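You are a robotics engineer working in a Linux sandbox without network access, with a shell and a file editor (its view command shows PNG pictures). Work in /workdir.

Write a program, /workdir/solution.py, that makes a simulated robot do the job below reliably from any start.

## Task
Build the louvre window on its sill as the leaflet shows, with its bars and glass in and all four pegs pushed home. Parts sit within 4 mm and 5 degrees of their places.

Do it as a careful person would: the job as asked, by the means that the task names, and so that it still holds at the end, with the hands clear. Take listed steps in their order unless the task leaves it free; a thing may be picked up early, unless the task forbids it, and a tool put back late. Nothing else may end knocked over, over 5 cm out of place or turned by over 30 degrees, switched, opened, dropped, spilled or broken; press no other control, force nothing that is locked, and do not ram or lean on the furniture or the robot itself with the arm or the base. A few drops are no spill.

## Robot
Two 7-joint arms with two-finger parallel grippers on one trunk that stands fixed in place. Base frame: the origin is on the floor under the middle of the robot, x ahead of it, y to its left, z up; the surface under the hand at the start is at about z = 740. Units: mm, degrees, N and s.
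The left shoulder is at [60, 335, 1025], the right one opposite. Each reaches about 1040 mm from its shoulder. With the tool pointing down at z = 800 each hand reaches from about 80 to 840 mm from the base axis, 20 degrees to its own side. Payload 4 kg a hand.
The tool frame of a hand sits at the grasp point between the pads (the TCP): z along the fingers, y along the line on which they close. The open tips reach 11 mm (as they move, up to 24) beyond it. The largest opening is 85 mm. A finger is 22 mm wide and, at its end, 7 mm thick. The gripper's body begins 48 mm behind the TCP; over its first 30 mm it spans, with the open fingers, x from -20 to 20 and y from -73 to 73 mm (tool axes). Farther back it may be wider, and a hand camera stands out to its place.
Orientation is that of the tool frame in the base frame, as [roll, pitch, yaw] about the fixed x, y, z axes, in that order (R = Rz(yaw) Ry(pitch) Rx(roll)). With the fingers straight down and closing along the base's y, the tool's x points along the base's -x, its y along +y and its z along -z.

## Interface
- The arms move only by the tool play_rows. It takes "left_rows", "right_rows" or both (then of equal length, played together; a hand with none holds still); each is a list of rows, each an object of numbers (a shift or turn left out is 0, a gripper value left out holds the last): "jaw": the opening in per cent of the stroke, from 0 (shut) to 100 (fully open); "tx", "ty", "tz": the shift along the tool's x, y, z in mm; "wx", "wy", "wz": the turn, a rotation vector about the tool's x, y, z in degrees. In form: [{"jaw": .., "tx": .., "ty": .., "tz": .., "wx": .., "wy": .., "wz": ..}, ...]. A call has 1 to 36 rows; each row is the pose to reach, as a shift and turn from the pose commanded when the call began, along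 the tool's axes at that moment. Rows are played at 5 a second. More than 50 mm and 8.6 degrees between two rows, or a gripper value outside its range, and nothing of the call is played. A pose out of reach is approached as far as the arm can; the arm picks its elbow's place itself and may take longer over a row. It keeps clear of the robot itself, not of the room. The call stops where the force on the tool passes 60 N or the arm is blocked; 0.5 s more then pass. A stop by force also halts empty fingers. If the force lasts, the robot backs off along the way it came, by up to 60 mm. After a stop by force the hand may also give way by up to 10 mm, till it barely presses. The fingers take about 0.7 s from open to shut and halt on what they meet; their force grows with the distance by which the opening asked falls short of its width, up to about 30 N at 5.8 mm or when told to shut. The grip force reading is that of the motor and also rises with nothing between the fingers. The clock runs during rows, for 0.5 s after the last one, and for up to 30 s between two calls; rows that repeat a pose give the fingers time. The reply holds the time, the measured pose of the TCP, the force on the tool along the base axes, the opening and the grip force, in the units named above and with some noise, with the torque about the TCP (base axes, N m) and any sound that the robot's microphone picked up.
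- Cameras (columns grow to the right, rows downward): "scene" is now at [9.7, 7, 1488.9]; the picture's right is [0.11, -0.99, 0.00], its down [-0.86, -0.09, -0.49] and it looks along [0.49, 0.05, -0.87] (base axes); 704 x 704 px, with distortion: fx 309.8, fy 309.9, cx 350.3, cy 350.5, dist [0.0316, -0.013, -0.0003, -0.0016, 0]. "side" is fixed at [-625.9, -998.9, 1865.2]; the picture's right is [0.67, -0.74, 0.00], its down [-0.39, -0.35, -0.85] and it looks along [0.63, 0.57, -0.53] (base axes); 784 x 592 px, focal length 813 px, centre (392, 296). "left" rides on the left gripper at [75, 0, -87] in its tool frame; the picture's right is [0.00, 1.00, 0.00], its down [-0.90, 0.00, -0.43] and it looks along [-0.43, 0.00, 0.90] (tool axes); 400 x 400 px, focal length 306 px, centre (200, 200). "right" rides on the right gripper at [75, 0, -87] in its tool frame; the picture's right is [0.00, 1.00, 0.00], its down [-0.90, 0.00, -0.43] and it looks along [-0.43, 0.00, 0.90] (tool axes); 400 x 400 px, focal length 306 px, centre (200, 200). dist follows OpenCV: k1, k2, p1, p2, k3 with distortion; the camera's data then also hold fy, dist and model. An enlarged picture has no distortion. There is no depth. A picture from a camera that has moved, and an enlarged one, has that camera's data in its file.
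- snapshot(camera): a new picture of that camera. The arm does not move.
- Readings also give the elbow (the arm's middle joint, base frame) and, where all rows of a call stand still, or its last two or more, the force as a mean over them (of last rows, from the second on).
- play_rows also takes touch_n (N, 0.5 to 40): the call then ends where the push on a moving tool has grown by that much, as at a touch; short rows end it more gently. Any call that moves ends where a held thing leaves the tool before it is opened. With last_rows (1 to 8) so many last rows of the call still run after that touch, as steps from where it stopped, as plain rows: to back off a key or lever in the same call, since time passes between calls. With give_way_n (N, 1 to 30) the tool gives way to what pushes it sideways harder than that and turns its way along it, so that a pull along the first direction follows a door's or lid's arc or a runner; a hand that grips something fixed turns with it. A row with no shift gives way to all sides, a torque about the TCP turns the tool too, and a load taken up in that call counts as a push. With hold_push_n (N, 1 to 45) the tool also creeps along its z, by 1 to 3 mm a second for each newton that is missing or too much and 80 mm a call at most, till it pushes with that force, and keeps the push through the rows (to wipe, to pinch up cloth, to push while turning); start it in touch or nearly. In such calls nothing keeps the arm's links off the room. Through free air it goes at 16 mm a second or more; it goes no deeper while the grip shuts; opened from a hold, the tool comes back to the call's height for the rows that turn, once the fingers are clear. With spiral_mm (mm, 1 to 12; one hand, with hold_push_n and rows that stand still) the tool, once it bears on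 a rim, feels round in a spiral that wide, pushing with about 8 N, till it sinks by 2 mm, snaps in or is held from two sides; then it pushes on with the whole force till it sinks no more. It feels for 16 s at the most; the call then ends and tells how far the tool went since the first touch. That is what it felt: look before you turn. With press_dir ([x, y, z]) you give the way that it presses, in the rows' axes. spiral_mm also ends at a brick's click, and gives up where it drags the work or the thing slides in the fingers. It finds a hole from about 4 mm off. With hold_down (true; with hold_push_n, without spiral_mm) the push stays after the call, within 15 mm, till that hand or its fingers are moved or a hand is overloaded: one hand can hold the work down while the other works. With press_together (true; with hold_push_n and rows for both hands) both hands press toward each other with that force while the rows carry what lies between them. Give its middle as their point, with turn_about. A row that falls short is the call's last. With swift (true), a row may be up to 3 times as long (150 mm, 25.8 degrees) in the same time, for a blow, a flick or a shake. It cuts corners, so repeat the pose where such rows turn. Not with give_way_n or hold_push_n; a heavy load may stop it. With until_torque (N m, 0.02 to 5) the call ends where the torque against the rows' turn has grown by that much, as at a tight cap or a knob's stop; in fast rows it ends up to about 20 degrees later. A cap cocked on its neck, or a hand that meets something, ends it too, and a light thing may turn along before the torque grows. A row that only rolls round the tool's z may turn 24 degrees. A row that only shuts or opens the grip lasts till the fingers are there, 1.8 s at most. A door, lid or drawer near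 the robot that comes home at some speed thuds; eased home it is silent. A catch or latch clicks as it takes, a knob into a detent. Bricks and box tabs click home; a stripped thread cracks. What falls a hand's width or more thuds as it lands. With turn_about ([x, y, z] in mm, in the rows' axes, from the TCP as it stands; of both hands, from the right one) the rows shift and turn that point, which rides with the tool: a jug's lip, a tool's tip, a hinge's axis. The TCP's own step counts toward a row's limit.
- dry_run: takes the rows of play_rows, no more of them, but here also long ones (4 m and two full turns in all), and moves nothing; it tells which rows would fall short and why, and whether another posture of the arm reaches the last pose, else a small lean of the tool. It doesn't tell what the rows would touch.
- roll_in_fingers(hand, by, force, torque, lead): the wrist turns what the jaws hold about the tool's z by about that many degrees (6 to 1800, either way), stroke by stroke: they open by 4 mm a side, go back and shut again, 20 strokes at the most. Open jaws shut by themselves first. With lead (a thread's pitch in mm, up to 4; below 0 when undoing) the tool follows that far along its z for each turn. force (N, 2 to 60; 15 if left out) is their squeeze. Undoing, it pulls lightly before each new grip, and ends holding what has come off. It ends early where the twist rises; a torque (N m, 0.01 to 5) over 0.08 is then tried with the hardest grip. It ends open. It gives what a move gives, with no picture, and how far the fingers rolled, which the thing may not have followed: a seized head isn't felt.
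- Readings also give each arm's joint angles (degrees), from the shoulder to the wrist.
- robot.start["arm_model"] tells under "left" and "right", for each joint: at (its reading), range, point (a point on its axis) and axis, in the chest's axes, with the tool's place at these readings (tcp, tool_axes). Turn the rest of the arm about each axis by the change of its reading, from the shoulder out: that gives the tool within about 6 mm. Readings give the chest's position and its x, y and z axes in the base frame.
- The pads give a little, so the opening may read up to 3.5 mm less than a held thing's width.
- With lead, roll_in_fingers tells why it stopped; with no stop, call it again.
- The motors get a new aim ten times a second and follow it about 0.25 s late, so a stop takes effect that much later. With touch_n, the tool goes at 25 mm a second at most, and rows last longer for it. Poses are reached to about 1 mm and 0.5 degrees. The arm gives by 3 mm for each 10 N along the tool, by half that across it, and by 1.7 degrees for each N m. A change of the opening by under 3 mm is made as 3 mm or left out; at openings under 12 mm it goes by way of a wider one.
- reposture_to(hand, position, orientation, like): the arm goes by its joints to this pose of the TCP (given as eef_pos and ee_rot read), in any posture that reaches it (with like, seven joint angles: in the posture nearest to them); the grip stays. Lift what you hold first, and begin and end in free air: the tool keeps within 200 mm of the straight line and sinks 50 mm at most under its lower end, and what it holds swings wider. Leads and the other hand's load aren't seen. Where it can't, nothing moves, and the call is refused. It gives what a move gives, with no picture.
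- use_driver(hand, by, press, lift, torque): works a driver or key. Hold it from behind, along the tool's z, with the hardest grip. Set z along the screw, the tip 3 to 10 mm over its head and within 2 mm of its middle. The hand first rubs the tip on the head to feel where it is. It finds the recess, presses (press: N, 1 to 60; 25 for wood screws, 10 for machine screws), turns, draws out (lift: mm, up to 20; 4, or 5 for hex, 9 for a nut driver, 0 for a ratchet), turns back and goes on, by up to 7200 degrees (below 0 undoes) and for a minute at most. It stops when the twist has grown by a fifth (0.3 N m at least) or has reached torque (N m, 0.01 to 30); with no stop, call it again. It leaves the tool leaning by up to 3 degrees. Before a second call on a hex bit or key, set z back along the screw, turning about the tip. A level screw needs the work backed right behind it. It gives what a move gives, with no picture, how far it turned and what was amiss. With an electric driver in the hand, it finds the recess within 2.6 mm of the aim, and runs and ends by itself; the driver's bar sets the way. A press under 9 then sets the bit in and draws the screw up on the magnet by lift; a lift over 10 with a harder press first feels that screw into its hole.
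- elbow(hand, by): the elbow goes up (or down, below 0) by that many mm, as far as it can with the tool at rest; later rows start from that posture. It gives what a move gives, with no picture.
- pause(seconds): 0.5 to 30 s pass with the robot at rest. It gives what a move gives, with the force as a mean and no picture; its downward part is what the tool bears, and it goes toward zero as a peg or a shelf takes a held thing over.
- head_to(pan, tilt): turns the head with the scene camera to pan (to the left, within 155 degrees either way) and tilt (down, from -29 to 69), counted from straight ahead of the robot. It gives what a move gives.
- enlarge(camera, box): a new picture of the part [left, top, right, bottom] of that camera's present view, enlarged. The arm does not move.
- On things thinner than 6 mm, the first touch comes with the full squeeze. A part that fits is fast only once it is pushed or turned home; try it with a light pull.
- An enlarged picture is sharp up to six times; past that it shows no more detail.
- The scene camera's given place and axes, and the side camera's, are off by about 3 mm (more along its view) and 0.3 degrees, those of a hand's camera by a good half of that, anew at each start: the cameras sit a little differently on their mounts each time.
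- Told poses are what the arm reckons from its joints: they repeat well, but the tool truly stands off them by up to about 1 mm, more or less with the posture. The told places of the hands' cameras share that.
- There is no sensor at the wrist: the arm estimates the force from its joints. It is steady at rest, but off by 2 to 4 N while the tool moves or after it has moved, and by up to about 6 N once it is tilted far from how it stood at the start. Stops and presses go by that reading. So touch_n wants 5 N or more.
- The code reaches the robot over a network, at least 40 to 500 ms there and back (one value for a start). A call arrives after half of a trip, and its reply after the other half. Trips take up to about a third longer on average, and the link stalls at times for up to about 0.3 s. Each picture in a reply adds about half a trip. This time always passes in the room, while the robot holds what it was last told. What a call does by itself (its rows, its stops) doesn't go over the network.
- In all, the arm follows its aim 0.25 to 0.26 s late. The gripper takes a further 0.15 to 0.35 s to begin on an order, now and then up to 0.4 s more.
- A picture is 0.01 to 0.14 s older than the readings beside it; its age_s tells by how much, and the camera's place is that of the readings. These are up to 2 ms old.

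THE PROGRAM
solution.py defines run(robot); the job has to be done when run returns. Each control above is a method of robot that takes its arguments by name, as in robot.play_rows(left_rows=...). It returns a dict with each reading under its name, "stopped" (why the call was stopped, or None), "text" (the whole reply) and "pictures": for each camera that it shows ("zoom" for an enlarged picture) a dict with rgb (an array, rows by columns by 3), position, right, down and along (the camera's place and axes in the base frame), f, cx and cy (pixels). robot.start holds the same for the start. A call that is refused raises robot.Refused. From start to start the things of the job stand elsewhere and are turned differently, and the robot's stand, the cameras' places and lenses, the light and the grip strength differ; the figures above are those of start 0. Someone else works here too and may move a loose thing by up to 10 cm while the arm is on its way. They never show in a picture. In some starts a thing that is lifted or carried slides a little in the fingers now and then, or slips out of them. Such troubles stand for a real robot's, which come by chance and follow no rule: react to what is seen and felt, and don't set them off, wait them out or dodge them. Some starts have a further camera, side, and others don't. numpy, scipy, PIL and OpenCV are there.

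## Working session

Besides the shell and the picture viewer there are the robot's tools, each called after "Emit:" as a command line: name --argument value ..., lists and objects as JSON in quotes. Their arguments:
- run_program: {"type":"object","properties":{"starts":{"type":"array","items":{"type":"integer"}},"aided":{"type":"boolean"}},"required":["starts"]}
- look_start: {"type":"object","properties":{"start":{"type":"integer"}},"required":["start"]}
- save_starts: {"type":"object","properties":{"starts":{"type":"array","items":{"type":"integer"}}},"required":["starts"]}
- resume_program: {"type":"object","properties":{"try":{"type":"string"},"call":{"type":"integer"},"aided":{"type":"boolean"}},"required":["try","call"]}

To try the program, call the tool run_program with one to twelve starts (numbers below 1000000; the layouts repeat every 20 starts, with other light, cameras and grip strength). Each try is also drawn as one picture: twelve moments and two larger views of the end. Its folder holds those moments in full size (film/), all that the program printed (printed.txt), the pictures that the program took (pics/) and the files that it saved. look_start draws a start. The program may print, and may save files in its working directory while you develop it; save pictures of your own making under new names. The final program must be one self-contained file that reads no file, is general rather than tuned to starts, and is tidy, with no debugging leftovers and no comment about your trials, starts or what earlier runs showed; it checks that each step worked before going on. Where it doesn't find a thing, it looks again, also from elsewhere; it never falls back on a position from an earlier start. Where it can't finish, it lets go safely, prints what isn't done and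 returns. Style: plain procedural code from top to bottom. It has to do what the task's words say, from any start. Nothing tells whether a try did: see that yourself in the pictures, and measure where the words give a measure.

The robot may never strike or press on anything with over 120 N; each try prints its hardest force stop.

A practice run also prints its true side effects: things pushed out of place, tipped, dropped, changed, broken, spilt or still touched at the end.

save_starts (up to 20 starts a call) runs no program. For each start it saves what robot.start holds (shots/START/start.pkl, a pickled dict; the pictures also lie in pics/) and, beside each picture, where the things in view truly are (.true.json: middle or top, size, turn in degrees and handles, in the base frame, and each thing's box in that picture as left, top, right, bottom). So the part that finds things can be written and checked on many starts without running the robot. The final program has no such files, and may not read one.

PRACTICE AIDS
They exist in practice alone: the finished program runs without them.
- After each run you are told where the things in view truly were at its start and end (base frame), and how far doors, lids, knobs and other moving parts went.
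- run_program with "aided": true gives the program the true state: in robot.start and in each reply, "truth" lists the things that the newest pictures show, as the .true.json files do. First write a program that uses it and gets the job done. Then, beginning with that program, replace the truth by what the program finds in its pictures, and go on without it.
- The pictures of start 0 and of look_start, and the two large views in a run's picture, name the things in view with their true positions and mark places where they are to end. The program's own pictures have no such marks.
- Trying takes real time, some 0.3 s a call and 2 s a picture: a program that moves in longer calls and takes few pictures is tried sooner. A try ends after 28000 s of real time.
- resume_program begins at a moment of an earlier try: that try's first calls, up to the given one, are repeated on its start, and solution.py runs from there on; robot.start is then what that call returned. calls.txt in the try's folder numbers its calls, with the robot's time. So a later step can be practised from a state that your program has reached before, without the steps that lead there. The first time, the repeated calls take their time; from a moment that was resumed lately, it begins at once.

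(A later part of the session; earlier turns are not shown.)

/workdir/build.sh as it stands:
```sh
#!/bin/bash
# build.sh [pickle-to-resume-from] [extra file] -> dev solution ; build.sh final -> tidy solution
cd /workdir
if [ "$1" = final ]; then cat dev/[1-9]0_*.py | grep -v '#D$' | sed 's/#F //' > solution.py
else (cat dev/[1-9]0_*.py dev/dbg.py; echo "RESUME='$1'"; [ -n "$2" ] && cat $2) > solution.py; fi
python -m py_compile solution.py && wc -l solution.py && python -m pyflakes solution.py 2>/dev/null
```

```bash
cd /workdir; cat dev/10_head.py; cat dev/70_recover.py; cat dev/80_job.py; cat dev/90_run.py; cat dev/build.sh
```

```text
"""Builds the louvre window: bars, jambs, sill pegs, glass blades, head rail, head pegs.

Every part has an outline model that is fitted to the edges in the pictures: where it
lies, again in the fingers just before it goes in, and once more where it ends.
Poses are 4 x 4 matrices in the base frame, in mm. The sill's frame has its origin in the
middle of its top, x away from the robot, y along the sill and z up.
"""
import itertools

import cv2
import numpy as np
from scipy.spatial.transform import Rotation

TABLE = 740.0
CLEAR = 1090.0                      # an empty hand at this height passes over everything
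UP = np.array([0.0, 0.0, 1.0])
HANDS = ("left", "right")
SIDE = {"left": 1, "right": -1}
SHOULDER = {"left": np.array([60.0, 335.0, 1025.0]), "right": np.array([60.0, -335.0, 1025.0])}
PARKED = [-50.0, 21.0, -61.0, 66.0, 19.0, 103.0, 144.0]     # the joints of an arm with its elbow out
WRIST = 309.5                       # from the grasp point back to the wrist

FRAME_X = -33.0                     # the plane of the jambs and the head rail, on the sill
JAMB_Y = 139.0
BAR_X, BAR_PITCH = -13.0, 44.0
BAR_LENGTH, BAR_DEPTH = 254.0, 30.0
BAR_TOP = np.array([0.0, 0.0, BAR_LENGTH, 1.0])
BAR_SWAY = 6.0                      # how far the top of a bar can lean, for the play in its hole
JAMB_HEIGHT, TENON = 210.0, 29.0
CLIP_LEAN, CLIP_PITCH, CLIP_DEPTH = 30.0, 66.0, 63.5
PEG_HEAD, PEG_SHAFT, PEG_ROOM = 16.0, 50.0, 105.0
ROLLS = (0, -10, 10, -19, 19, -27, 27)  # how far the hand may be rolled about a peg

# Slack: how far a thing may be off, along and about its own axes (mm, degrees).
ON_TABLE = (10, 10, 0, 0, 0, 5)
IN_FINGERS = (4, 1.5, 5, 0.7, 3, 0.7)
LENS = (1, 1, 1, 0.1, 0.1, 0.1)
# Where a part is looked for in the fingers: how far it has slid down, and with what slack.
SLIDES = [(0, (10, 3, 20, 1, 5, 1)), (25, (12, 3, 15, 1, 8, 1)), (0, (25, 3, 25, 2, 15, 2)),
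          (20, (12, 4, 15, 12, 12, 2)), (0, (20, 3, 25, 1, 45, 1))]
# The ways in which each kind of part may stand in its seat: how far out to the front, and with what play.
IN_SEAT = {"bar": [(0, (0, 0, 0, 1.8, 1.8, 0))],
           "jamb": [(0, (1, 1, 1.5, 1, 1, 1)), (0, (1, 1, 14, 1, 1, 1))],
           "peg": [(0, (4, 1.5, 1, 0, 0, 4))] + [(out, (4, 2.5, 1, 0, 0, 10)) for out in range(42, 0, -7)]
                  + [(46, (4, 2.5, 1, 0, 6, 25))],
           "glass blade": [(0, (4, 3, 0, 0, 2, 1))],
           "head rail": [(0, (5, 4, 2, 0.5, 1, 1)), (0, (5, 4, 16, 3.5, 2, 1))]}

GAMMA = 1.8
# Colours, as log(red / green) and log(blue / green) beyond those of the table.
TINT = {"wood": (0.7, -0.22), "beech": (0.35, -0.09), "glass": (0.1, 0.19), "pane": (0.0, 0.15), "iron": (0.26, 0.08)}

job = {}                            # the robot, its last readings, its cameras and the parts


class Trouble(Exception):
    """A step that did not work, and may be tried again."""


class Lost(Exception):
    """A part that cannot be got back."""


# ---------------------------------------------------------------- geometry

def shift(x=0.0, y=0.0, z=0.0):
    pose = np.eye(4)
    pose[:3, 3] = x, y, z
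    return pose


def turn(axis, degrees):
    pose = np.eye(4)
    pose[:3, :3] = Rotation.from_euler(axis, degrees, degrees=True).as_matrix()
    return pose


def from_twist(twist):
    """The pose for a shift (mm) and a rotation vector (degrees)."""
    pose = shift(*twist[:3])
    pose[:3, :3] = Rotation.from_rotvec(twist[3:], degrees=True).as_matrix()
    return pose


def between(start, end):
    """The shift and rotation vector that lead from start to end, in the axes of start."""
    step = inverse(start) @ end
    return np.r_[step[:3, 3], Rotation.from_matrix(step[:3, :3]).as_rotvec(degrees=True)]


def inverse(pose):
    return np.linalg.inv(pose)


def apply(pose, points):
    return np.asarray(points, float) @ pose[:3, :3].T + pose[:3, 3]


def norm(vector):
    return np.linalg.norm(vector, axis=-1)


def yaw_of(pose):
    return np.degrees(np.arctan2(pose[1, 0], pose[0, 0]))


def level(pose):
    """The pose with its place and heading, stood upright."""
    return shift(*pose[:3, 3]) @ turn("z", yaw_of(pose))


def pointing(lean=0.0, spin=0.0):
    """A tool that points down, spun about its axis, its fingers leaning ahead."""
    return turn("y", -lean) @ turn("z", spin) @ turn("y", 180)


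# ---------------------------------------------------------------- models of the parts
# A model has solid boxes that hide what lies behind them, sharp edges (points with
# their directions), round pieces whose outline depends on the view, and spots of colour.

def box(low, high, pose=np.eye(4)):
    low, high = np.array(low, float), np.array(high, float)
    return pose @ shift(*(low + high) / 2), np.abs(high - low) / 2


def box_corners(solid):
    return apply(solid[0], list(itertools.product((-1, 1), repeat=3)) * solid[1])


def line(a, b, step=3.0):
    a, b = np.array(a, float), np.array(b, float)
    count = max(1, int(norm(b - a) / step))
    points = a + np.outer((np.arange(count) + 0.5) / count, b - a)
    return np.hstack([points, np.tile((b - a) / norm(b - a), (count, 1))])


def box_edges(solid, step=3.0):
    pose, half = solid
    edges = []
    for axis in range(3):
        for a, b in ((1, 1), (1, -1), (-1, 1), (-1, -1)):
            ends = np.roll([[-1, a, b], [1, a, b]], axis, axis=1) * half
            edges.append(line(*apply(pose, ends), step))
    return np.vstack(edges)


def rectangle(pose, half_x, half_y, step=2.0):
    corners = apply(pose, [(-half_x, -half_y, 0), (half_x, -half_y, 0), (half_x, half_y, 0), (-half_x, half_y, 0)])
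    return np.vstack([line(corners[i - 1], corners[i], step) for i in range(4)])


def ring(pose, radius, count=20):
    angle = np.arange(count) * 2 * np.pi / count
    cos, sin, zero = np.cos(angle), np.sin(angle), np.zeros(count)
    return np.hstack([apply(pose, radius * np.c_[cos, sin, zero]), np.c_[-sin, cos, zero] @ pose[:3, :3].T])


def turned_piece(pose, profile):
    """Points on a round piece; profile lists (z, radius)."""
    return np.vstack([ring(pose @ shift(z=z), radius, 32)[:, :3] for z, radius in profile])


def model(solids, edges=(), rounds=(), spots=(), tint=None):
    return {"solids": solids, "edges": np.vstack([np.zeros((0, 6)), *edges]), "rounds": rounds,
            "spots": np.vstack([np.zeros((0, 6)), *spots])[:, :3], "tint": tint}


def beam_model(depth, length, height, middle, mortise, bar_radius, peg_z):
    """The sill or the head rail; the origin is in the middle of its top."""
    solid = box((-depth / 2, -length / 2, -height), (depth / 2, length / 2, 0))
    edges = [box_edges(solid, 5.0)] + [ring(shift(-depth / 2, y, peg_z) @ turn("y", 90), 4.5, 32) for y in (-JAMB_Y, JAMB_Y)]
    for z in (0, -height):
        edges += [rectangle(shift(middle, y, z), mortise[0] / 2, mortise[1] / 2) for y in (-JAMB_Y, JAMB_Y)]
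        edges += [ring(shift(middle + BAR_X - FRAME_X, k * BAR_PITCH, z), bar_radius, 14) for k in range(-2, 3)]
    spots = [rectangle(np.eye(4), depth / 2 - 5, length / 2 - 8, 25.0)]
    return model([solid], edges, spots=spots, tint="wood")


def clip_frame(index):
    """A clip's floor in the jamb's frame: z runs out of its mouth, x across it."""
    return shift(6.8, 0, 7.2 + CLIP_PITCH * index) @ turn("y", -CLIP_LEAN)


def jamb_model(side):
    """The left (side 1) or right (-1) jamb; the origin is in the middle of its lower shoulder."""
    top = JAMB_HEIGHT + TENON
    solids = [box((-29, -14, 0), (29, 14, JAMB_HEIGHT)),
              box((-9, -14, JAMB_HEIGHT), (9, 14, top - 4)), box((-9, -14, 4 - TENON), (9, 14, 0))]
    solids += [box((-6.4, -14 * side, -3), (6.4, -27.4 * side, CLIP_DEPTH), clip_frame(k)) for k in range(3)]
    edges = [box_edges(solid, step) for solid, step in zip(solids, (4, 2, 2, 5, 5, 5))]
    edges += [rectangle(shift(z=z), 6, 11) for z in (top, -TENON)]
    edges += [ring(shift(-9, 0, z) @ turn("y", 90), 5.0) for z in (JAMB_HEIGHT + 15, -15)]
    spots = [line((-24, 8 * side, 10), (-24, 8 * side, JAMB_HEIGHT - 10), 15), line((0, 0, JAMB_HEIGHT), (0, 0, top - 4))]
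    return model(solids, edges, spots=spots, tint="wood")


def bar_model():
    """The origin is at the foot."""
    profile = [(0, 2), (5, 5), (BAR_LENGTH - 5, 5), (BAR_LENGTH, 2)]
    return model([box((-3.5, -3.5, 3), (3.5, 3.5, BAR_LENGTH - 3))], rounds=[turned_piece(np.eye(4), profile)], tint="iron")


def peg_model():
    """The origin is under the head; x runs along the shaft."""
    head = turned_piece(turn("y", 90), [(-PEG_HEAD, 6.2), (0.5 - PEG_HEAD, 7.2), (1.5 - PEG_HEAD, 7.7), (-1, 7.7), (0, 7)])
    shaft = turned_piece(turn("y", 90), [(0, 4.1), (PEG_SHAFT - 6, 4.1), (PEG_SHAFT, 2.5)])
    solids = [box((-PEG_HEAD, -5.4, -5.4), (0, 5.4, 5.4)), box((0, -2.9, -2.9), (PEG_SHAFT - 4, 2.9, 2.9))]
    return model(solids, rounds=[head, shaft], spots=[line((-PEG_HEAD, 0, 0), (-4, 0, 0))], tint="beech")


def blade_model():
    """The origin is in the middle of the lower edge; y runs along the blade."""
    solid = box((-2.5, -123, 0), (2.5, 123, 76))
    edges = [rectangle(shift(z=76), 2.5, 123, 4.0)]
    edges += [rectangle(shift(0, y, 38) @ turn("x", 90), 2.5, 38) for y in (-123, 123)]
    edges += [line((-2.5, y, 76), (2.5, y, 76), 0.6) for y in (-123, 123)]
    return model([solid], edges, spots=[line((0, -122, 76), (0, 122, 76), 6)], tint="glass")


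def block_model(length, width, height):
    """A beech holder; the origin is in the middle of its top."""
    solid = box((-length / 2, -width / 2, -height), (length / 2, width / 2, 0))
    spots = [rectangle(np.eye(4), length / 2 - 6, width / 2 - 6, 15.0)]
    return model([solid], [box_edges(solid)], spots=spots, tint="beech")


def fingers_model():
    """The edges of the wide open finger tips that the hand's camera sees, in the tool's frame."""
    lines = [((x, y, -24), (x, y, 6)) for x, y in ((-11, 42.5), (11, 43.9), (11, 49))]
    lines += [((x, y, z), (x, y + 4, z)) for x, y, z in ((-11, 42.5, -26.5), (11, 45, -26.5), (11, 45, 7.3))]
    lines.append(((-7, 42.5, 11), (7, 42.5, 11)))
    return model([box((-20, -73, -78), (20, 73, -48))], [line(*np.multiply(ends, (1, side, 1)), 1.0) for ends in lines for side in (-1, 1)])


# For each kind of part: the hand that fits it, that tool's pose in the part's frame, and the width gripped.
GRIPS = {"bar": ("right", shift(z=BAR_LENGTH - 12) @ pointing(22), 10),
         "jamb": ("left", shift(z=JAMB_HEIGHT + 7) @ pointing(18), 28),
         "peg": ("right", shift(-19, 0, 12) @ pointing(14), 15),
         "glass blade": ("left", shift(z=64) @ pointing(0, 90), 5),
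         "head rail": ("left", shift(z=-6) @ turn("x", -12) @ pointing(0, 90), 58)}


def new_part(name, shape, pose, holder=None):
    """A thing of the job. One that has a holder goes where that goes, and is given in its frame."""
    part = {"name": name, "model": shape, "holder": holder, "pose": holder["pose"] @ pose if holder else pose,
            "home": False, "astray": False}
    job["parts"].append(part)
    return part


def contents(holder):
    return [part for part in job["parts"] if part["holder"] is holder]


def relocate(thing, pose, apart=()):
    """Notes a thing's new pose, and with it those of what it holds, but for the parts listed."""
    for part in contents(thing):
        if not any(part is other for other in apart):
            part["pose"] = pose @ inverse(thing["pose"]) @ part["pose"]
    thing["pose"] = pose

# ---------------------------------------------------------------- parts that went astray

# The core of each kind of part: a box, as its pose (x along its length) and half its size, and its colour.
CORES = {"bar": (shift(z=BAR_LENGTH / 2) @ turn("y", -90), np.array([BAR_LENGTH / 2, 4.6, 4.6]), "iron"),
         "jamb": (shift(z=JAMB_HEIGHT / 2) @ turn("y", -90), np.array([JAMB_HEIGHT / 2, 14, 29]), "wood"),
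         "peg": (shift(17), np.array([33, 4.1, 4.1]), "beech"),
         "glass blade": (shift(z=38) @ turn("z", 90), np.array([123, 2.5, 38]), "pane"),
         "head rail": (shift(z=-16) @ turn("z", 90), np.array([175.0, 29, 16]), "wood")}
HALF_TURNS = [np.eye(4), turn("y", 180), turn("x", 180), turn("z", 180)]
CUBE = box_edges(box((-1, -1, -1), (1, 1, 1)), 0.08)[:, :3]
MEETING = np.array([370.0, 0.0, 1150.0])    # where a part goes from hand to hand
HOVER = 60.0


def furniture():
    """The table, and the leaflet that stands behind the sill."""
    return [box((0, -900, 0), (1200, 900, TABLE)), box((150, -230, -40), (300, 230, 260), job["sill"]["pose"])]


def solids_but(part):
    return furniture() + [solid for other in job["parts"] if other is not part for solid in solids_of(other)]


def inside(points, solids, margin=0.0):
    return np.any([(np.abs(apply(inverse(pose), points)) < half + margin).all(-1) for pose, half in solids], axis=0)


def unexplained(view, part):
    """The view without the hands and the edges of all other things, and paler where those have the part's colour."""
    def hull(points):
        return cv2.convexHull(project(view, points).astype(np.int32))

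    tint = CORES[part["name"]][2]
    edges, colours = np.ones((2, view["size"], view["size"]), np.float32)
    for other in job["parts"]:
        if other is not part and other["model"]["solids"]:
            points, along = np.split(outline(view, other), 2, axis=1)
            strokes = project(view, apply(other["pose"], np.stack([points - 2.5 * along, points + 2.5 * along], 1)))
            cv2.polylines(edges, list(strokes.astype(np.int32)), False, 0, int(2 + 2 * view["f"] / norm(between(view["pose"], other["pose"])[:3])))
            if other["model"]["tint"] == part["model"]["tint"]:
                cv2.fillConvexPoly(colours, hull(corners(other)), 0.6)
    for points in map(box_corners, view["arms"]):
        if apply(inverse(view["pose"]), points)[:, 2].min() > 0:
            cv2.fillConvexPoly(colours, hull(points), 0)
    return {**view, "slopes": [slope * edges[..., None] for slope in view["slopes"]], tint: likeness(view, tint) * colours}


def rate_cores(views, part, twists, grain):
    """How well the views show the part's core at each pose, which has to rest on something and be clear of the other things."""
    _, half, tint = CORES[part["name"]]
    edges = box_edges(box(-half, half), half[0] / 8)
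    spots = np.outer(np.linspace(-0.9, 0.9, 9), half) * (1, 0.5, 0.5)
    turns = Rotation.from_rotvec(twists[:, 3:], degrees=True)
    rating = 0
    for view in views:
        eyes = turns.inv().apply(view["pose"][:3, 3] - twists[:, :3])
        rim = (np.trunc(1.001 * edges[:, :3] / half) * eyes[:, None] > half).sum(2) == 1
        rating += rate_poses(view, np.eye(4), edges, {tint: spots}, twists, grain, rim + 1e-6)
    foot = twists[:, 2] - np.abs(turns.as_matrix()[:, 2]) @ half - TABLE
    return rating * (foot > -4) * np.where(foot < 50, 1, 0.85) * ~inside(twists[:, :3], solids_but(part), 1)


def hunt(views, part, point, reach):
    """Gives the pose of the part's core that suits the views best, in any attitude and up to reach mm beside the point."""
< truncated lines 326-410 >
... == 0 else half[:0:-1]
        if min(1.4 * deep, 12) < depth < 2 * deep + 10:
            tool = core @ turn("x", roll) @ shift(along, 0, deep - depth) @ pointing(lean, spin) @ shift(z=-finger_reach(2 * across))
            grips.append({"tool": tool, "width": 2 * across, "cost": 90 + 60 * fitter + abs(lean) / 2 + 200 / depth, "turn": None})
    return grips


def awkwardness(hand, tools, liked):
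    """How hard each pose of the tool is for the arm: its reach, the bend and turn of its wrist, the way that it points."""
    way = tools[:, :3, 2]
    arm = tools[:, :3, 3] - WRIST * way - SHOULDER[hand]
    reach = norm(arm)
    bend = np.degrees(np.arccos((arm * way).sum(1) / reach)) - np.interp(reach, (250, 500, 660, 730), (96, 57, 30, 8))
    slant = np.degrees(np.arccos(np.clip(way @ liked / norm(liked), -1, 1)))
    excess = [reach - 680, 280 - reach, 3 * (bend - 105), np.abs(wrist_turn(hand, tools)[0] - 20) - 155, 3 * (slant - 50)]
    return slant / 2 + 4 * np.maximum(excess, 0).sum(0)


def clash(solids, way, others):
    """Whether boxes that arrive along the way meet the other boxes: so they do if no plane parts some pair."""
    mine, theirs = (np.array([pose[:3].T * np.r_[half - 0.7, 1][:, None] for pose, half in boxes]) for boxes in (solids, others))
    mine, theirs = np.repeat(mine, len(others), axis=0), np.tile(theirs, (len(solids), 1, 1))
    spans = np.concatenate([mine[:, :3], theirs[:, :3], np.tile(200 * way, (len(mine), 1, 1))], axis=1)
    first, second = np.triu_indices(7, 1)
    planes = np.cross(spans[:, first], spans[:, second])
    apart = np.abs(planes @ (mine[:, 3] - 200 * way - theirs[:, 3])[..., None])[..., 0]
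    return not (apart > np.abs(planes @ spans.swapaxes(1, 2)).sum(2) + 1e-6).any(1).all()


def rank_grips(part, hand, poses, cost_of):
    """The hand's grips on the part, each with the one of the part's poses that suits it best, as (cost, hand, grip, pose)."""
    middles = (poses @ CORES[part["name"]][0])[:, :2, 3]
    ranked = []
    for grip in grips_on(part, hand):
        tools = poses @ grip["tool"]
        lever = norm(tools[:, :2, 3] - middles)
        costs = grip["cost"] + cost_of(tools @ shift(z=-HOVER)) + lever / 4 + np.maximum(lever - 60, 0)
        ranked.append((costs.min(), hand, grip, poses[costs.argmin()]))
    return [choice for choice in ranked if choice[0] < 350]


def open_hand(part, grip, aside=0.0, back=0.0):
    """The boxes round the open hand at a grip, its finger tips as far ahead as when it has shut."""
    opening = min(grip["width"] + 14, 85)
    ahead = finger_reach(grip["width"]) - finger_reach(opening)
    return hand_solids(part["pose"] @ grip["tool"] @ shift(0, aside, ahead - back), opening)


def leaves_room(part, hand, grip):
    """Whether the hand that fits the part, if it is not this one, can take it over from this grip."""
    fitter, giver = GRIPS[part["name"]][0], [(pose, half + 5) for pose, half in open_hand(part, grip)]
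    return hand == fitter or any(not clash(open_hand(part, usual), (part["pose"] @ usual["tool"])[:3, 2], giver)
                                 for usual in usual_grips(part))


def first_workable(part, choices, is_clear, moves):
    """The cheapest choice that is clear of other things and that the arms can follow, of those unlike any tried before."""
    tried = part.setdefault("tried", [])
    for cost, hand, grip, pose in sorted(choices, key=lambda choice: choice[0])[:12000]:
        tool = pose @ grip["tool"]
        if any(norm(tool[:3, 3] - old[:3, 3]) < 20 and np.trace(tool[:3, :3].T @ old[:3, :3]) > 2.8 for old in tried):
            continue
        if is_clear(grip, pose) and leaves_room(part, hand, grip):
            tried.append(tool)
            note("plan", hand, "%.0f" % cost, grip["turn"] is not None, grip.get("aside", ""), grip["width"], pp(tool), len(tried))  #D
            if all(can_follow(*move) for move in moves(hand, grip, pose)):
                return hand, grip, pose
    tried.clear()
    raise Trouble("no hand can get at the " + part["name"])


def plan_fetch(part, former):
    """The hand and grip for a part that lies about, rather one like the tool's former pose.

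    For a low part, a finger may first shove a neighbour aside.
    """
    others = solids_but(part)
    firm = furniture() + [solid for other in job["parts"] if other["holder"] or other is part for solid in solids_of(other)]

    def is_clear(grip, pose):
        way, aside = (pose @ grip["tool"])[:3, 2], grip["aside"]
        return not (clash(open_hand(part, grip), way, firm) or clash(open_hand(part, grip, aside), way, others)
                    or clash(open_hand(part, grip, aside, HOVER), -UP, others + solids_of(part)))

    def moves(hand, grip, pose):
        tool = pose @ grip["tool"]
        return [(hand, [*route(hand, tool @ shift(z=-HOVER)), tool @ shift(z=-HOVER), tool, backed(tool, 85)])]

    choices = []
    for hand in free_hands(0):
        for cost, _, grip, pose in rank_grips(part, hand, part["pose"][None], lambda tools: awkwardness(hand, tools, -UP)):
            cost += 15 - 5 * np.sum((former * (pose @ grip["tool"]))[:3, :3])
            low = np.ptp(corners(part)[:, 2]) < 22 and abs((pose @ grip["tool"])[2, 1]) < 0.15
            choices += [(cost + 60 * bool(aside) + abs(aside), hand, {**grip, "aside": aside}, pose)
                        for aside in ((0, -8, 8, -16, 16, -24, 24) if low else (0,))]
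    return first_workable(part, choices, is_clear, moves)[:2]


def from_meeting(hand, tool):
    """The poses that lead an empty hand from a part in the other one to where it parks."""
    hover = tool @ shift(z=-HOVER)
    return [hover, *turning(hand, shift(y=180 * SIDE[hand]) @ hover, parking(hand))]


def uprighting(hand, part, tool):
    """The poses that turn a part in its usual grip upright."""
    usual = GRIPS[part["name"]][1]
    return turning(hand, tool, shift(*tool[:3, 3] - usual[:3, 3]) @ usual)


def plan_passing(giver, taker):
    """The taker's grip on the part that the giver holds, and the part's pose for that."""
    part = held(giver)
    others = [(pose, half + 4) for pose, half in hand_solids(tool_pose(giver), job[giver]["width"] + 14)] + solids_of(part)

    def is_clear(grip, pose):
        inward = (part["pose"] @ inverse(pose))[:3, 1] * SIDE[giver]
        return not (clash(open_hand(part, grip), (part["pose"] @ grip["tool"])[:3, 2], others)
                    or clash(open_hand(part, grip, 0, HOVER), inward, others))

    def moves(_, grip, pose):
        giving, taking = tool_for(giver, pose), pose @ grip["tool"]
        after = [] if grip["turn"] is None else uprighting(taker, part, taking)
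        return [(giver, turning(giver, tool_pose(giver), giving) + from_meeting(giver, giving)),
                (taker, [*from_meeting(taker, taking)[::-1], taking, *after])]

    poses = np.tile(shift(*MEETING), (6000, 1, 1))
    poses[:, :3, :3] = Rotation.random(len(poses), job["random"]).as_matrix()
    poses = poses @ inverse(CORES[part["name"]][0])
    costs = awkwardness(giver, tool_for(giver, poses), np.array([0.3, -0.8 * SIDE[giver], -0.5]))
    poses, costs = poses[costs < 30], costs[costs < 30]
    choices = rank_grips(part, taker, poses, lambda tools: costs + awkwardness(taker, tools, np.array([0.3, -0.7 * SIDE[taker], -0.7])))
    return first_workable(part, choices, is_clear, moves)[1:]


def seize(hand, part, grip):
    """Goes in along the fingers and takes the part."""
    start, goal, aside = tool_pose(hand), part["pose"] @ grip["tool"], grip.get("aside", 0)
    settle(hand, goal @ shift(0, aside, 10 - HOVER))
    if aside and feel(hand, goal @ shift(0, aside, -16), 8, stride=4.0):
        move(hand, goal @ shift(0, -3 * np.sign(aside), -16), goal @ shift(z=-16), stride=3.0)
    feel(hand, goal, 8, stride=4.0)
    note("seize", fmt(between(goal, tool_pose(hand))))  #D
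    if not (norm(between(goal, tool_pose(hand))) < 4 and close_on(hand, part, grip["width"])):
        set_jaws(hand, grip["width"] + 14)
        move(hand, start, stride=15.0)
        raise Trouble("cannot get hold of the " + part["name"])
    part["tried"].clear()
    if grip["turn"] is not None:
        part.update(pose=part["pose"] @ grip["turn"], astray=False)


def fetch_stray(part):
    """Takes up a part that lies about, with whichever hand and grip can get at it."""
    for holder in (job["rack"], job["block"], job["stand"]):
        attempt(find, holder)
    former = part["pose"] @ GRIPS[part["name"]][1]
    views = locate(part)
    park()
    hand, grip = plan_fetch(part, former)
    travel(hand, part["pose"] @ grip["tool"] @ shift(0, grip["aside"], -HOVER), grip["width"] + 14)
    views.append(look(hand))
    fit(views, [(part, (2, 2, 2, 2, 2, 2))])
    note("near", fmt([support([v], part) for v in views], 2)); draw(views[-1:], [part])  #D
    seize(hand, part, grip)
    if part["name"] == "peg":
        sunk = inside(apply(part["pose"], np.outer(np.arange(PEG_SHAFT), (1, 0, 0))), solids_but(part)).sum()
        move(hand, tool_for(hand, part["pose"] @ shift(-sunk - 4 if sunk else 0)), stride=6.0)
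    move(hand, backed(tool_pose(hand), 85), stride=10.0)
    job[hand]["trail"] = [tool_pose(hand)]


def pass_over(part):
    """Passes the held part to the other hand, unless it turns out to have swung in the fingers."""
    giver, taker = HANDS if part["holder"] is job["left"] else HANDS[::-1]
    if contents(job[taker]):
        retrace(taker)
        put_down(taker)
        park()
    aside = shift(*MEETING + (50, 250 * SIDE[giver], 0) - (part["pose"] @ CORES[part["name"]][0])[:3, 3])
    move(giver, raised(tool_pose(giver), max(CLEAR - 50 - corners(part)[:, 2].min(), 0)), aside @ tool_pose(giver), stride=25.0)
    grip, pose = plan_passing(giver, taker)
    move(giver, *turning(giver, tool_pose(giver), tool_for(giver, pose)), stride=25.0)
    way = from_meeting(taker, part["pose"] @ grip["tool"])
    move(taker, *way[::-1], stride=25.0, opening=grip["width"] + 14)
    views, before = [look(taker), look("scene", corners(part), 60)], part["pose"]
    for span in ((10, 4, 10, 6, 10, 4), (25, 4, 20, 6, 90, 4)):
        part["pose"] = before
        seen = measure_about(views, part, tool_pose(giver), span, np.array(span) / 2)
        note("offered", fmt(between(before, part["pose"])), fmt([support([v], part) for v in views], 2), job["last"][giver + "_joint angles"]); draw(views, [part])  #D
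        if seen > 0.7:
            break
    else:
        part["pose"] = before
    if seen > 0.7 and norm(between(before @ grip["tool"], part["pose"] @ grip["tool"])) < 20:
        seize(taker, part, grip)
        set_jaws(giver, job[giver]["width"] + 14)
        move(giver, *from_meeting(giver, tool_pose(giver)), stride=25.0)
    else:
        move(taker, *way, stride=25.0)
    park()


def recover(part):
    """Brings a part that is astray into the usual grip of its hand, and holds it upright."""
    if part["holder"] is None:
        fetch_stray(part)
    for _ in range(3):
        if part["astray"]:
            pass_over(part)
    hand = GRIPS[part["name"]][0]
    if laden(hand) and not part["astray"] and (part["name"] in ("bar", "jamb") or tool_pose(hand)[2, 3] > CLEAR):
        move(hand, *uprighting(hand, part, tool_pose(hand)))
        job[hand]["trail"] = [tool_pose(hand)]


# ---------------------------------------------------------------- the job

def attempt(step, *arguments):
    """Does a step. Tells whether it went without trouble."""
    try:
        step(*arguments)
    except (Trouble, job["robot"].Refused) as trouble:
        note("TROUBLE", trouble); dev_trouble()  #D
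        print("Trouble: %s." % trouble)
        return False
    return True


def withdraw():
    """Takes the hands away from the window after a trouble."""
    park()
    for hand in filter(laden, HANDS):
        retrace(hand)


def review(part):
    """Looks at the window, and for the part in its seat if it has been let go. One that does not seem home gets a second look."""
    views = view_window()
    if (part["holder"] is job["sill"] or (part["astray"] and not part["holder"])) and not inspect(views, part):
        missed = part["astray"] and part["name"] == "peg"
        inspect(look_round(seat_of(part)[:3, 3], 70) if missed else view_window(), part)


def install(part, beam, seat, put):
    """Works at a part until a picture shows it home in its seat on the beam."""
    if any(p["home"] and p["name"] == part["name"] and p["beam"] is beam and norm(p["seat"][:3, 3] - seat[:3, 3]) < 1 for p in job["parts"]): return  #D
    part.update(beam=beam, seat=seat)
    for _ in range(14):
        dev_save("%s%d_%d" % (part["name"], sum(p["home"] and p["name"] == part["name"] for p in job["parts"]) + 1, _))  #D
        stray = next((other for other in (job["rail"], part) if other["astray"]), None)
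        if not (attempt(recover, stray) if stray else attempt(put, part)):
            attempt(withdraw)
        if not attempt(review, part):
            review(part)
        if part["home"]:
            return
    raise Trouble("the %s does not go home" % part["name"])


def build():
    """The leaflet's steps, in their order."""
    sill, rail = job["sill"], job["rail"]
    for bar, hole in zip(job["bars"], (2, 1, 0, -1, -2)):
        install(bar, sill, bar_seat(hole), put_bar)
    for jamb, y in zip(job["jambs"], (-JAMB_Y, JAMB_Y)):
        install(jamb, sill, shift(FRAME_X, y), put_jamb)
    for y in (JAMB_Y, -JAMB_Y):
        install(next_peg(y), sill, shift(-62, y, -15), put_peg)
    for index, blade in enumerate(job["blades"]):
        install(blade, sill, shift(FRAME_X) @ clip_frame(index), put_blade)
    install(rail, sill, shift(FRAME_X, 0, JAMB_HEIGHT + 32), put_rail)
    for y in (JAMB_Y, -JAMB_Y):
        install(next_peg(y), rail, shift(-29, y, -16), put_peg)
    for peg in job["pegs"]:
        review(peg)
        if not peg["home"]:
            install(peg, peg["beam"], peg["seat"], put_peg)


def stand_down():
    """Puts down what the hands hold, where it came from if the way there is free, and parks them."""
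    for hand, step in itertools.product(HANDS, (retrace, put_down)):
        if contents(job[hand]):
            attempt(step, hand)
    attempt(park)


def run(robot):
    job.clear()
    job.update(robot=robot, last=dict(robot.start), parts=[], random=np.random.default_rng(0))
    dev_start(robot)  #D
    try:
        if not dev_resume():  #D
            set_up_cameras(); survey()  #D
        #F set_up_cameras()
        #F survey()
        build()
    except (Trouble, Lost, robot.Refused) as trouble:
        note("GAVE UP", trouble); dev_trouble()  #D
        print("Stopping, as %s." % trouble)
        stand_down()
    missing = [part["name"] for part in job["parts"] if part["name"] in IN_SEAT and not part["home"]]
    print("Not in place: %s." % ", ".join(missing) if missing else "The window is built.")cat: dev/build.sh: No such file or directory
```

```bash
cd /workdir; cat dev/30_motion.py; cat dev/50_handle.py
```

```text
# ---------------------------------------------------------------- motion

def tool_pose(hand):
    pose = shift(*job["last"][hand + "_eef_pos"])
    pose[:3, :3] = Rotation.from_euler("xyz", job["last"][hand + "_ee_rot"], degrees=True).as_matrix()
    return pose


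def finger_reach(opening):
    """How far the finger tips lie beyond the grasp point."""
    return 24 - 57 * (1 - np.sqrt(1 - (opening / 114 - 0.1) ** 2))


def call(control, **arguments):
    """Works a control of the robot, and makes sure that the hands still hold their parts."""
    reply = getattr(job["robot"], control)(**arguments)
    job["last"] = {**job["last"], **reply}
    for hand in HANDS:
        relocate(job[hand], tool_pose(hand))
        for part in contents(job[hand]):
            if reply[hand + "_width"] < job[hand]["width"] - 3:
                part.update(holder=None, astray=True)
                set_jaws(hand, job[hand]["width"] + 12)
                raise Trouble("the %s slipped out of the fingers" % part["name"])
    return reply


def path(start, poses, stride):
    """Even steps along straight legs through the poses, with a rest at each corner."""
    steps = []
    for pose in poses:
        twist = between(start, pose)
        count = int(np.ceil(max(norm(twist[:3]) / stride, norm(twist[3:]) / 7.5)))
        steps += [start @ from_twist(twist * (i + 1) / count) for i in range(count)] + [pose]
        start = pose
    return steps


def as_row(start, end):
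    return dict(zip(("tx", "ty", "tz", "wx", "wy", "wz"), map(float, between(start, end))))


def play(hand, start, steps, opening=None, **options):
    """Plays the steps as rows. Tells whether they ran to their end."""
    while steps:
        batch, steps = steps[:36], steps[36:]
        rows = [as_row(start, step) for step in batch]
        if opening is not None:
            rows = [{**row, "jaw": float(min(opening / 0.85, 100))} for row in rows]
        reply = call("play_rows", **{hand + "_rows": rows}, **options)
        if reply["stopped"]:
            call("pause", seconds=0.5)
        if reply["stopped"] or "out of reach" in reply["text"]:
            return False
        start = batch[-1]
    return True


def follow(hand, steps, opening=None):
    """Plays the steps through free air, going on past one that lies a little out of reach. Tells whether it got there."""
    for _ in range(4):
        steps = path(tool_pose(hand), steps[:1], 45.0)[:-2] + steps
        done = play(hand, tool_pose(hand), steps, opening)
        misses = np.array([norm(between(step, tool_pose(hand))) for step in steps])
        job[hand]["trail"] += steps[:misses.argmin() + 1]
        if misses[-1] > 5: note("SHORT", hand, fmt(between(steps[-1], tool_pose(hand))), job["last"][hand + "_joint angles"], DBG["reply"]["text"].count("out of reach"))  #D
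        if done or misses.min() > 45 or "out of reach" not in job["last"]["text"]:
            return done
        steps = steps[misses.argmin() + 2:] or steps[-1:]
    return False


def move(hand, *poses, stride=40.0, opening=None):
    """Moves the tool through free air, by way of the poses."""
    if max(strain(hand, pose) for pose in poses) > 12: note("STRAIN", hand, fmt([strain(hand, pose) for pose in poses]))  #D
    follow(hand, path(tool_pose(hand), poses, stride), opening)
    if norm(between(poses[-1], tool_pose(hand))) > 15:
        raise Trouble("the %s arm did not get where it was sent" % hand)


def settle(hand, goal, point=(0, 0, 0)):
    """Moves the tool to the goal nearby, and a point that rides with it exactly so."""
    move(hand, goal, stride=10.0)
    for _ in range(2):
        miss = apply(goal, point) - apply(tool_pose(hand), point)
        if norm(miss) > 0.6:
            move(hand, shift(*miss) @ tool_pose(hand))


def feel(hand, goal, force, stride=2.0):
    """Moves the tool until it meets something. Tells whether it reached the goal first."""
    return play(hand, tool_pose(hand), path(tool_pose(hand), [goal], stride), touch_n=force)


def wiggle(hand, way, radius):
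    """Moves the tool in small circles while it presses lightly along the way."""
    start = tool_pose(hand)
    way = way @ start[:3, :3]
    axes = Rotation.align_vectors([way], [UP])[0].as_matrix()
    circles = [(min(i, 24 - i, 3) / 3 * radius, i * np.pi / 6) for i in range(1, 25)]
    steps = [start @ shift(*axes @ (r * np.cos(angle), r * np.sin(angle), 0)) for r, angle in circles]
    play(hand, start, steps, hold_push_n=6, press_dir=way.tolist())


def press(way, distance, force):
    """Presses the right hand along the way, with that force at most, to about distance mm ahead.

    Gives how much farther than that it went, or nan if it met no resistance there.
    The left hand bears the push. The arms give under it, so after each step they are driven back
    toward their lines, and in the end they are eased off together. What sticks is rocked from side to side.
    """
    def readings(name):
        return np.array([job["last"][hand + name] for hand in HANDS])

    def drive(steps, shares, rocking=0.0):
        aims[:] += steps
        shifts = np.multiply.outer(shares, steps)
        shifts[:, 1] += rocking
        rows = {hand + "_rows": [as_row(tools[i], shift(*step) @ tools[i]) for step in shifts[:, i]] for i, hand in enumerate(HANDS)}
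        return not call("play_rows", **rows)["stopped"]

    tools, origins, unloaded = [tool_pose(hand) for hand in HANDS], readings("_eef_pos"), readings("_force")
    phase = np.arange(1, 13) * np.pi / 6
    figure = 5 * np.outer(np.sin(phase), np.cross(UP, way)) + 3 * np.outer(np.sin(2 * phase), UP)
    aims, before = np.zeros((2, 3)), 0.0
    for _ in range(50):
        gone, load = readings("_eef_pos") - origins, readings("_force") - unloaded
        depth = (gone[1] - gone[0]) @ way
        note("press", fmt(gone), fmt(aims - gone), fmt(load), job["last"]["left_ee_rot"], job["last"]["right_ee_rot"])  #D
        lag, push = (aims - gone)[1] @ way, -load[1] @ way
        if norm(load).max() > force * (1 if depth < distance else 0.75) or depth > distance + 8:
            break
        if norm(aims - gone).max() > 36 or lag > 2 * norm(load[1]) + 6:
            break
        across = 0.15 * load - 0.5 * gone
        along = [-1.5 * gone[0] @ way, 2.2 + np.clip(depth - before, 0, 2)]
        stuck = depth < min(before + 0.7, distance - 1.5) and norm(load[1]) > 20
        before = depth
        if not drive(across + np.outer(along - across @ way, way), *((np.ones(12), figure) if stuck else ([0.7, 1],))):
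            return np.nan
    drive(readings("_eef_pos") - origins - aims, np.r_[1:9, 8] / 8)
    note("eased", "%.1f of %.1f lag %.1f push %.1f" % (depth, distance, lag, push), fmt(readings("_eef_pos") - origins), fmt(readings("_force") - unloaded), job["last"]["right_joint angles"])  #D
    return depth - distance if lag > 2 and push > 3 else np.nan


def set_jaws(hand, opening):
    """Opens or shuts the fingers to that many mm, and gives their opening."""
    call("play_rows", **{hand + "_rows": [{"jaw": float(min(opening / 0.85, 100))}] * 2})
    return job["last"][hand + "_width"]


def raised(pose, by):
    return shift(z=by) @ pose


def backed(tool, by):
    """The tool's pose, drawn back upward in the plane between its fingers."""
    way = UP - tool[:3, 1] * tool[2, 1]
    return shift(*way * by / norm(way)) @ tool


def strain(hand, pose):
    """How far the arm would be stretched or folded beyond its easy reach."""
    reach = norm(apply(pose, (0, 0, -WRIST)) - SHOULDER[hand])
    return max(255 - reach, reach - 680, 0)


def laden(hand):
    return any(part["name"] != "peg" for part in contents(job[hand]))


def free_hands(y):
    """The hands that hold nothing, the one on that side of the table first."""
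    return [hand for hand in (HANDS if y > 0 else HANDS[::-1]) if not contents(job[hand])]


def aloft(hand, pose, height):
    """The tool's pose, raised to that height. Unless it bears a large part, it is tipped as its reach requires."""
    pose = raised(pose, max(height - pose[2, 3], 0))
    if laden(hand):
        return pose
    tipped = [pose @ turn("y", angle) for angle in (0, 15, -15, 30, -30)]
    tipped += [shift(*pose[:3, 3]) @ turn("y", -angle) @ shift(*-pose[:3, 3]) @ pose for angle in (10, 20, 30)]
    tipped += [pose @ turn("y", angle) for angle in (45, -45)]
    return min(tipped, key=lambda tool: strain(hand, tool) + 999 * (tool[2, 2] > -0.45))


def wrist_turn(hand, tools, near=20.0):
    """About how far the last joint is turned at each pose of the tool, and the tool's spin that goes with that."""
    x, y, _ = (tools[..., :3, 3] - SHOULDER[hand]).T
    heading = np.degrees(np.arctan2(y, x))
    spin = np.degrees(np.arctan2(-tools[..., 1, 0] - tools[..., 0, 1], tools[..., 1, 1] - tools[..., 0, 0]))
    joint = (PARKED[6] - SIDE[hand] * (spin - heading) - near + 180) % 360 - 180 + near
    return joint, heading + SIDE[hand] * (PARKED[6] - joint)


def turning(hand, start, end):
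    """Poses from start to end, which turn the hand the way round that its last joint can go."""
    spins = wrist_turn(hand, start, 10 + job["last"][hand + "_joint angles"][6] / 3.5)[1], wrist_turn(hand, end)[1]
    ends = [np.r_[between(np.eye(4), pose @ inverse(pointing(0, spin))), spin] for pose, spin in zip((start, end), spins)]
    return [from_twist(step[:6]) @ pointing(0, step[6]) for step in np.linspace(*ends, 2 + int(np.ptp(spins) / 120))]


def route(hand, goal, height=CLEAR):
    """The poses that lead up and over everything on the table, to above the goal."""
    return turning(hand, aloft(hand, tool_pose(hand), height), aloft(hand, goal, height))


def travel(hand, goal, opening=None, height=CLEAR):
    twist = between(tool_pose(hand), goal)
    near = norm(tool_pose(hand)[:2, 3] - goal[:2, 3]) < 15 and norm(twist[3:]) < 10
    move(hand, *([] if near else route(hand, goal, height)), goal, opening=opening)


def can_follow(hand, poses):
    rows = [as_row(tool_pose(hand), pose) for pose in poses]
    text = job["robot"].dry_run(**{hand + "_rows": rows})["text"]
    if "short" in text: note("DRY", hand, len(rows), text[:300].replace("\n", " "))  #D
    return "short" not in text


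def descend(hand, goal):
    """Comes down the last of the way to the goal, feeling for what may be in between."""
    if not feel(hand, goal, 10, stride=5.0):
        raise Trouble("something is in the way of the %s hand" % hand)


def parking(hand):
    return shift(450, 410 * SIDE[hand], 1180) @ pointing(0, 30 * SIDE[hand])


def set_elbow_out(hand):
    """Gives a parked arm its usual posture. With a peg in the fingers, there is a way only while the elbow is over the shoulder."""
    places = [parking(hand)]
    note("reposture", hand, job["last"][hand + "_joint angles"], job["last"][hand + "_elbow"])  #D
    if contents(job[hand]):
        places.insert(0, shift(-88) @ parking(hand))
        follow(hand, path(tool_pose(hand), places[:1], 40.0))
    try:
        for place in places:
            call("reposture_to", hand=hand, position=place[:3, 3].tolist(), orientation=[180.0, 0.0, SIDE[hand] * -150.0], like=PARKED)
    except job["robot"].Refused as refusal:
        print("The %s arm keeps its posture: %s" % (hand, refusal))
    note("    ->", job["last"][hand + "_joint angles"], job["last"][hand + "_elbow"], pp(tool_pose(hand)))  #D


def park():
    """Puts the hands that bear no large part out of the way, their elbows out of the head's view."""
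    for hand in itertools.filterfalse(laden, HANDS):
        try:
            if norm(between(tool_pose(hand), parking(hand))) > 10:
                travel(hand, parking(hand))
        except Trouble:
            if tool_pose(hand)[2, 3] < CLEAR + 40:
                raise
        if np.abs(np.subtract(job["last"][hand + "_joint angles"], PARKED)).max() > 35:
            set_elbow_out(hand)

# ---------------------------------------------------------------- handling parts

def held(hand):
    return contents(job[hand])[0]


def close_on(hand, part, width):
    """Shuts the fingers. Tells whether they have the part, which then counts as held."""
    note("grip", part["name"], fmt(job["last"][hand + "_force"]), job["last"][hand + "_joint angles"])  #D
    if abs(set_jaws(hand, 0) - width) > 3:
        note("WIDTH", job["last"][hand + "_width"])  #D
        return False
    part["holder"] = job[hand]
    job[hand].update(width=width, trail=[tool_pose(hand)])
    return True


def draw_out(hand, step):
    """Draws the held part out of the window by a step. If it is so fast that the window would come along, it is let go."""
    start = tool_pose(hand)
    for _ in range(3):
        if feel(hand, shift(*step) @ start, 12, stride=3.0) and norm(job["last"][hand + "_force"]) < 15:
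            job[hand]["trail"] = [pose for pose in job[hand]["trail"] if norm((pose - start)[:3, 3]) > norm(step)] + [tool_pose(hand)]
            return
        move(hand, start, stride=3.0)
        wiggle(hand, step / norm(step), 2)
    move(hand, start, stride=3.0)
    let_go(hand, job[hand]["width"] + 15)
    raise Trouble("a part is stuck in the window")


def pick(part, opening, hover, lift, about=np.eye(4)):
    """Takes a part from above and lifts it, unless its hand has it already. For a round part, the grip may be turned about it."""
    hand, grip, width = GRIPS[part["name"]]
    if part["holder"] is job[hand]:
        return
    grip = about @ grip
    base = part["holder"] or part
    for _ in range(4):
        travel(hand, backed(part["pose"] @ grip, hover), opening)
        views = [look(hand, corners(base), 25)]
        if not spot(views, base):
            find(base)
            continue
        draw(views, [base] + contents(base))  #D
        goal = part["pose"] @ grip
        move(hand, backed(goal, 50))
        if feel(hand, goal, 10, stride=5.0) and close_on(hand, part, width):
            part["pose"] = part["pose"] @ about
            if lift and base is job["sill"]:
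                draw_out(hand, lift * part["pose"][:3, 2])
            elif lift:
                move(hand, backed(tool_pose(hand), lift), stride=15.0)
            job[hand]["trail"] = [tool_pose(hand)]
            return
        set_jaws(hand, opening)
        move(hand, backed(tool_pose(hand), hover))
    part.update(holder=None, astray=True)
    raise Trouble("cannot get hold of the " + part["name"])


def tool_for(hand, goal):
    """The tool's pose that puts the held part at the goal."""
    return goal @ inverse(held(hand)["pose"]) @ tool_pose(hand)


def check_sill():
    """Makes sure that the sill and the jambs have stayed in their places, as far as the arms let them be seen."""
    sill = job["sill"]
    view = look("scene", window_corners(), 20)
    align(view, sill, (2, 2, 0, 0, 0, 0))
    note("check", view["id"], "%.2f" % support([view], sill, *job["jambs"]), len(outline(view, sill)), "%.2f" % support([view], sill))  #D
    if len(outline(view, sill)) > 80 and support([view], sill, *job["jambs"]) < 0.55:
        raise Trouble("the sill is not where it was")


def approach(hand, goal, opening=None, height=CLEAR):
    """Travels to a goal at the window, with a look at the sill before the hand comes down."""
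    move(hand, *route(hand, goal, height), opening=opening)
    check_sill()
    move(hand, goal)


def sight(hand, anchors, margin):
    """Measures the held part, which may have slid, against the parts that it is to meet.

    Gives how far it is from where it was thought to be, or None if it or they are not seen.
    """
    part, tool = held(hand), tool_pose(hand)
    before, points, found = part["pose"], corners(part), []
    views = [look(hand, points[points[:, 2] < points[:, 2].min() + 130], margin), look("scene", points, 70)]
    for view in views:
        align(view, anchors[0], (3, 3, 3, 0, 0, 0))
    fit(views, [(anchor, np.zeros(6)) for anchor in anchors], 1.5, {view["camera"]: LENS for view in views})
    for slide, span in SLIDES:
        part["pose"] = backed(tool, -slide) @ inverse(tool) @ before
        found.append((measure_about(views, part, tool, span, np.array(IN_FINGERS) * (3 if found else 1)), part["pose"]))
        if found[-1][0] > 0.85:
            break
    seen, part["pose"] = max(found, key=lambda result: result[0])
    note("sight", [v["id"] for v in views], fmt(between(tool, part["pose"] @ inverse(before) @ tool)), "held", fmt([f[0] for f in found], 2), fmt([support([v], job[hand]) for v in views], 2), "anchors", fmt([support([v], a) for a in anchors for v in views], 2), [fmt(apply(v["pose"] @ inverse(v["told"] @ job[v["camera"]]["mount"]), points.mean(0)) - points.mean(0), 1) for v in views]); draw(views, [job[hand]] + anchors)  #D
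    if seen > 0.68 and support(views, anchors[0]) > 0.6:
        return norm(corners(part) - points).max()
    part["pose"] = before
    return None


def slide_in(hand, seat, way, force, short):
    """Pushes the held part along the way to its seat. Tells whether it got there, or less than short mm from it."""
    def left():
        note("in", fmt(between(seat, held(hand)["pose"]), 2), fmt(job["last"][hand + "_force"]))  #D
        return (seat - held(hand)["pose"])[:3, 3] @ way
    feel(hand, shift(*way * (left() + 4)) @ tool_pose(hand), force)
    return left() < short


def insert(hand, anchors, seat, entry, lead, force, gap, short=6.0, higher=0.0):
    """Puts the held part into the seat, which is a pose on the first of the anchors.

    entry leads from the seat to where the part just meets the mouth, in the part's frame.
    lead is the point that goes in first. Before each go it is measured, gap mm from the mouth
    and that much higher. After each miss, the aim is taken a little to another side.
    """
    part, entry = held(hand), np.array(entry, float)
    out, angles = entry / norm(entry), job["random"].uniform(0, 2 * np.pi) + 2.5 * np.arange(6)
    asides = iter(np.c_[np.cos(angles), np.sin(angles)] @ [(0, 1, 0), np.cross((0, 1, 0), out)] * np.c_[[0, 1.4, 1.4, 1.6, 1.8, 2]])
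    way, ready = -seat[:3, :3] @ out, seat @ shift(*entry + gap * out)
    for _ in range(6):
        move(hand, tool_for(hand, raised(ready, higher)), stride=15.0)
        error = sight(hand, anchors, gap + 20)
        if error is None:
            raise Trouble("the %s or its place is not to be seen where it should be" % part["name"])
        if error > 8:
            continue
        if higher:
            move(hand, tool_for(hand, ready), stride=15.0)
        mouth = seat @ shift(*entry + 5 * out + next(asides))
        settle(hand, tool_for(hand, mouth), apply(inverse(tool_pose(hand)) @ part["pose"], lead))
        note("lined", fmt(apply(part["pose"], lead) - apply(mouth, lead), 2), fmt(between(seat, part["pose"])[3:], 2), job["last"][hand + "_joint angles"])  #D
        if slide_in(hand, seat, way, force, short):
            return
        draw_out(hand, way * ((ready - part["pose"])[:3, 3] @ way))
    raise Trouble("the %s does not go in" % part["name"])


def let_go(hand, opening, back=60.0):
    """Opens the fingers and draws them back. The part is astray until it has been seen again."""
    held(hand).update(holder=None, astray=True)
    set_jaws(hand, opening)
    move(hand, backed(tool_pose(hand), back), stride=15.0)


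def retrace(hand):
    """Carries the held part back along the way it came, to just over where it was taken."""
    trail = job[hand]["trail"][::-1]
    follow(hand, [step for pose, after in zip([tool_pose(hand)] + trail, trail) for step in path(pose, [after], 45.0)[:-1]] + trail[-1:])
    job[hand]["trail"] = [tool_pose(hand)]


def put_down(hand):
    """Lowers the held part until it rests on something, and lets go."""
    feel(hand, raised(tool_pose(hand), TABLE - 8 - corners(held(hand))[:, 2].min()), 8, stride=3.0)
    let_go(hand, job[hand]["width"] + 15)
```

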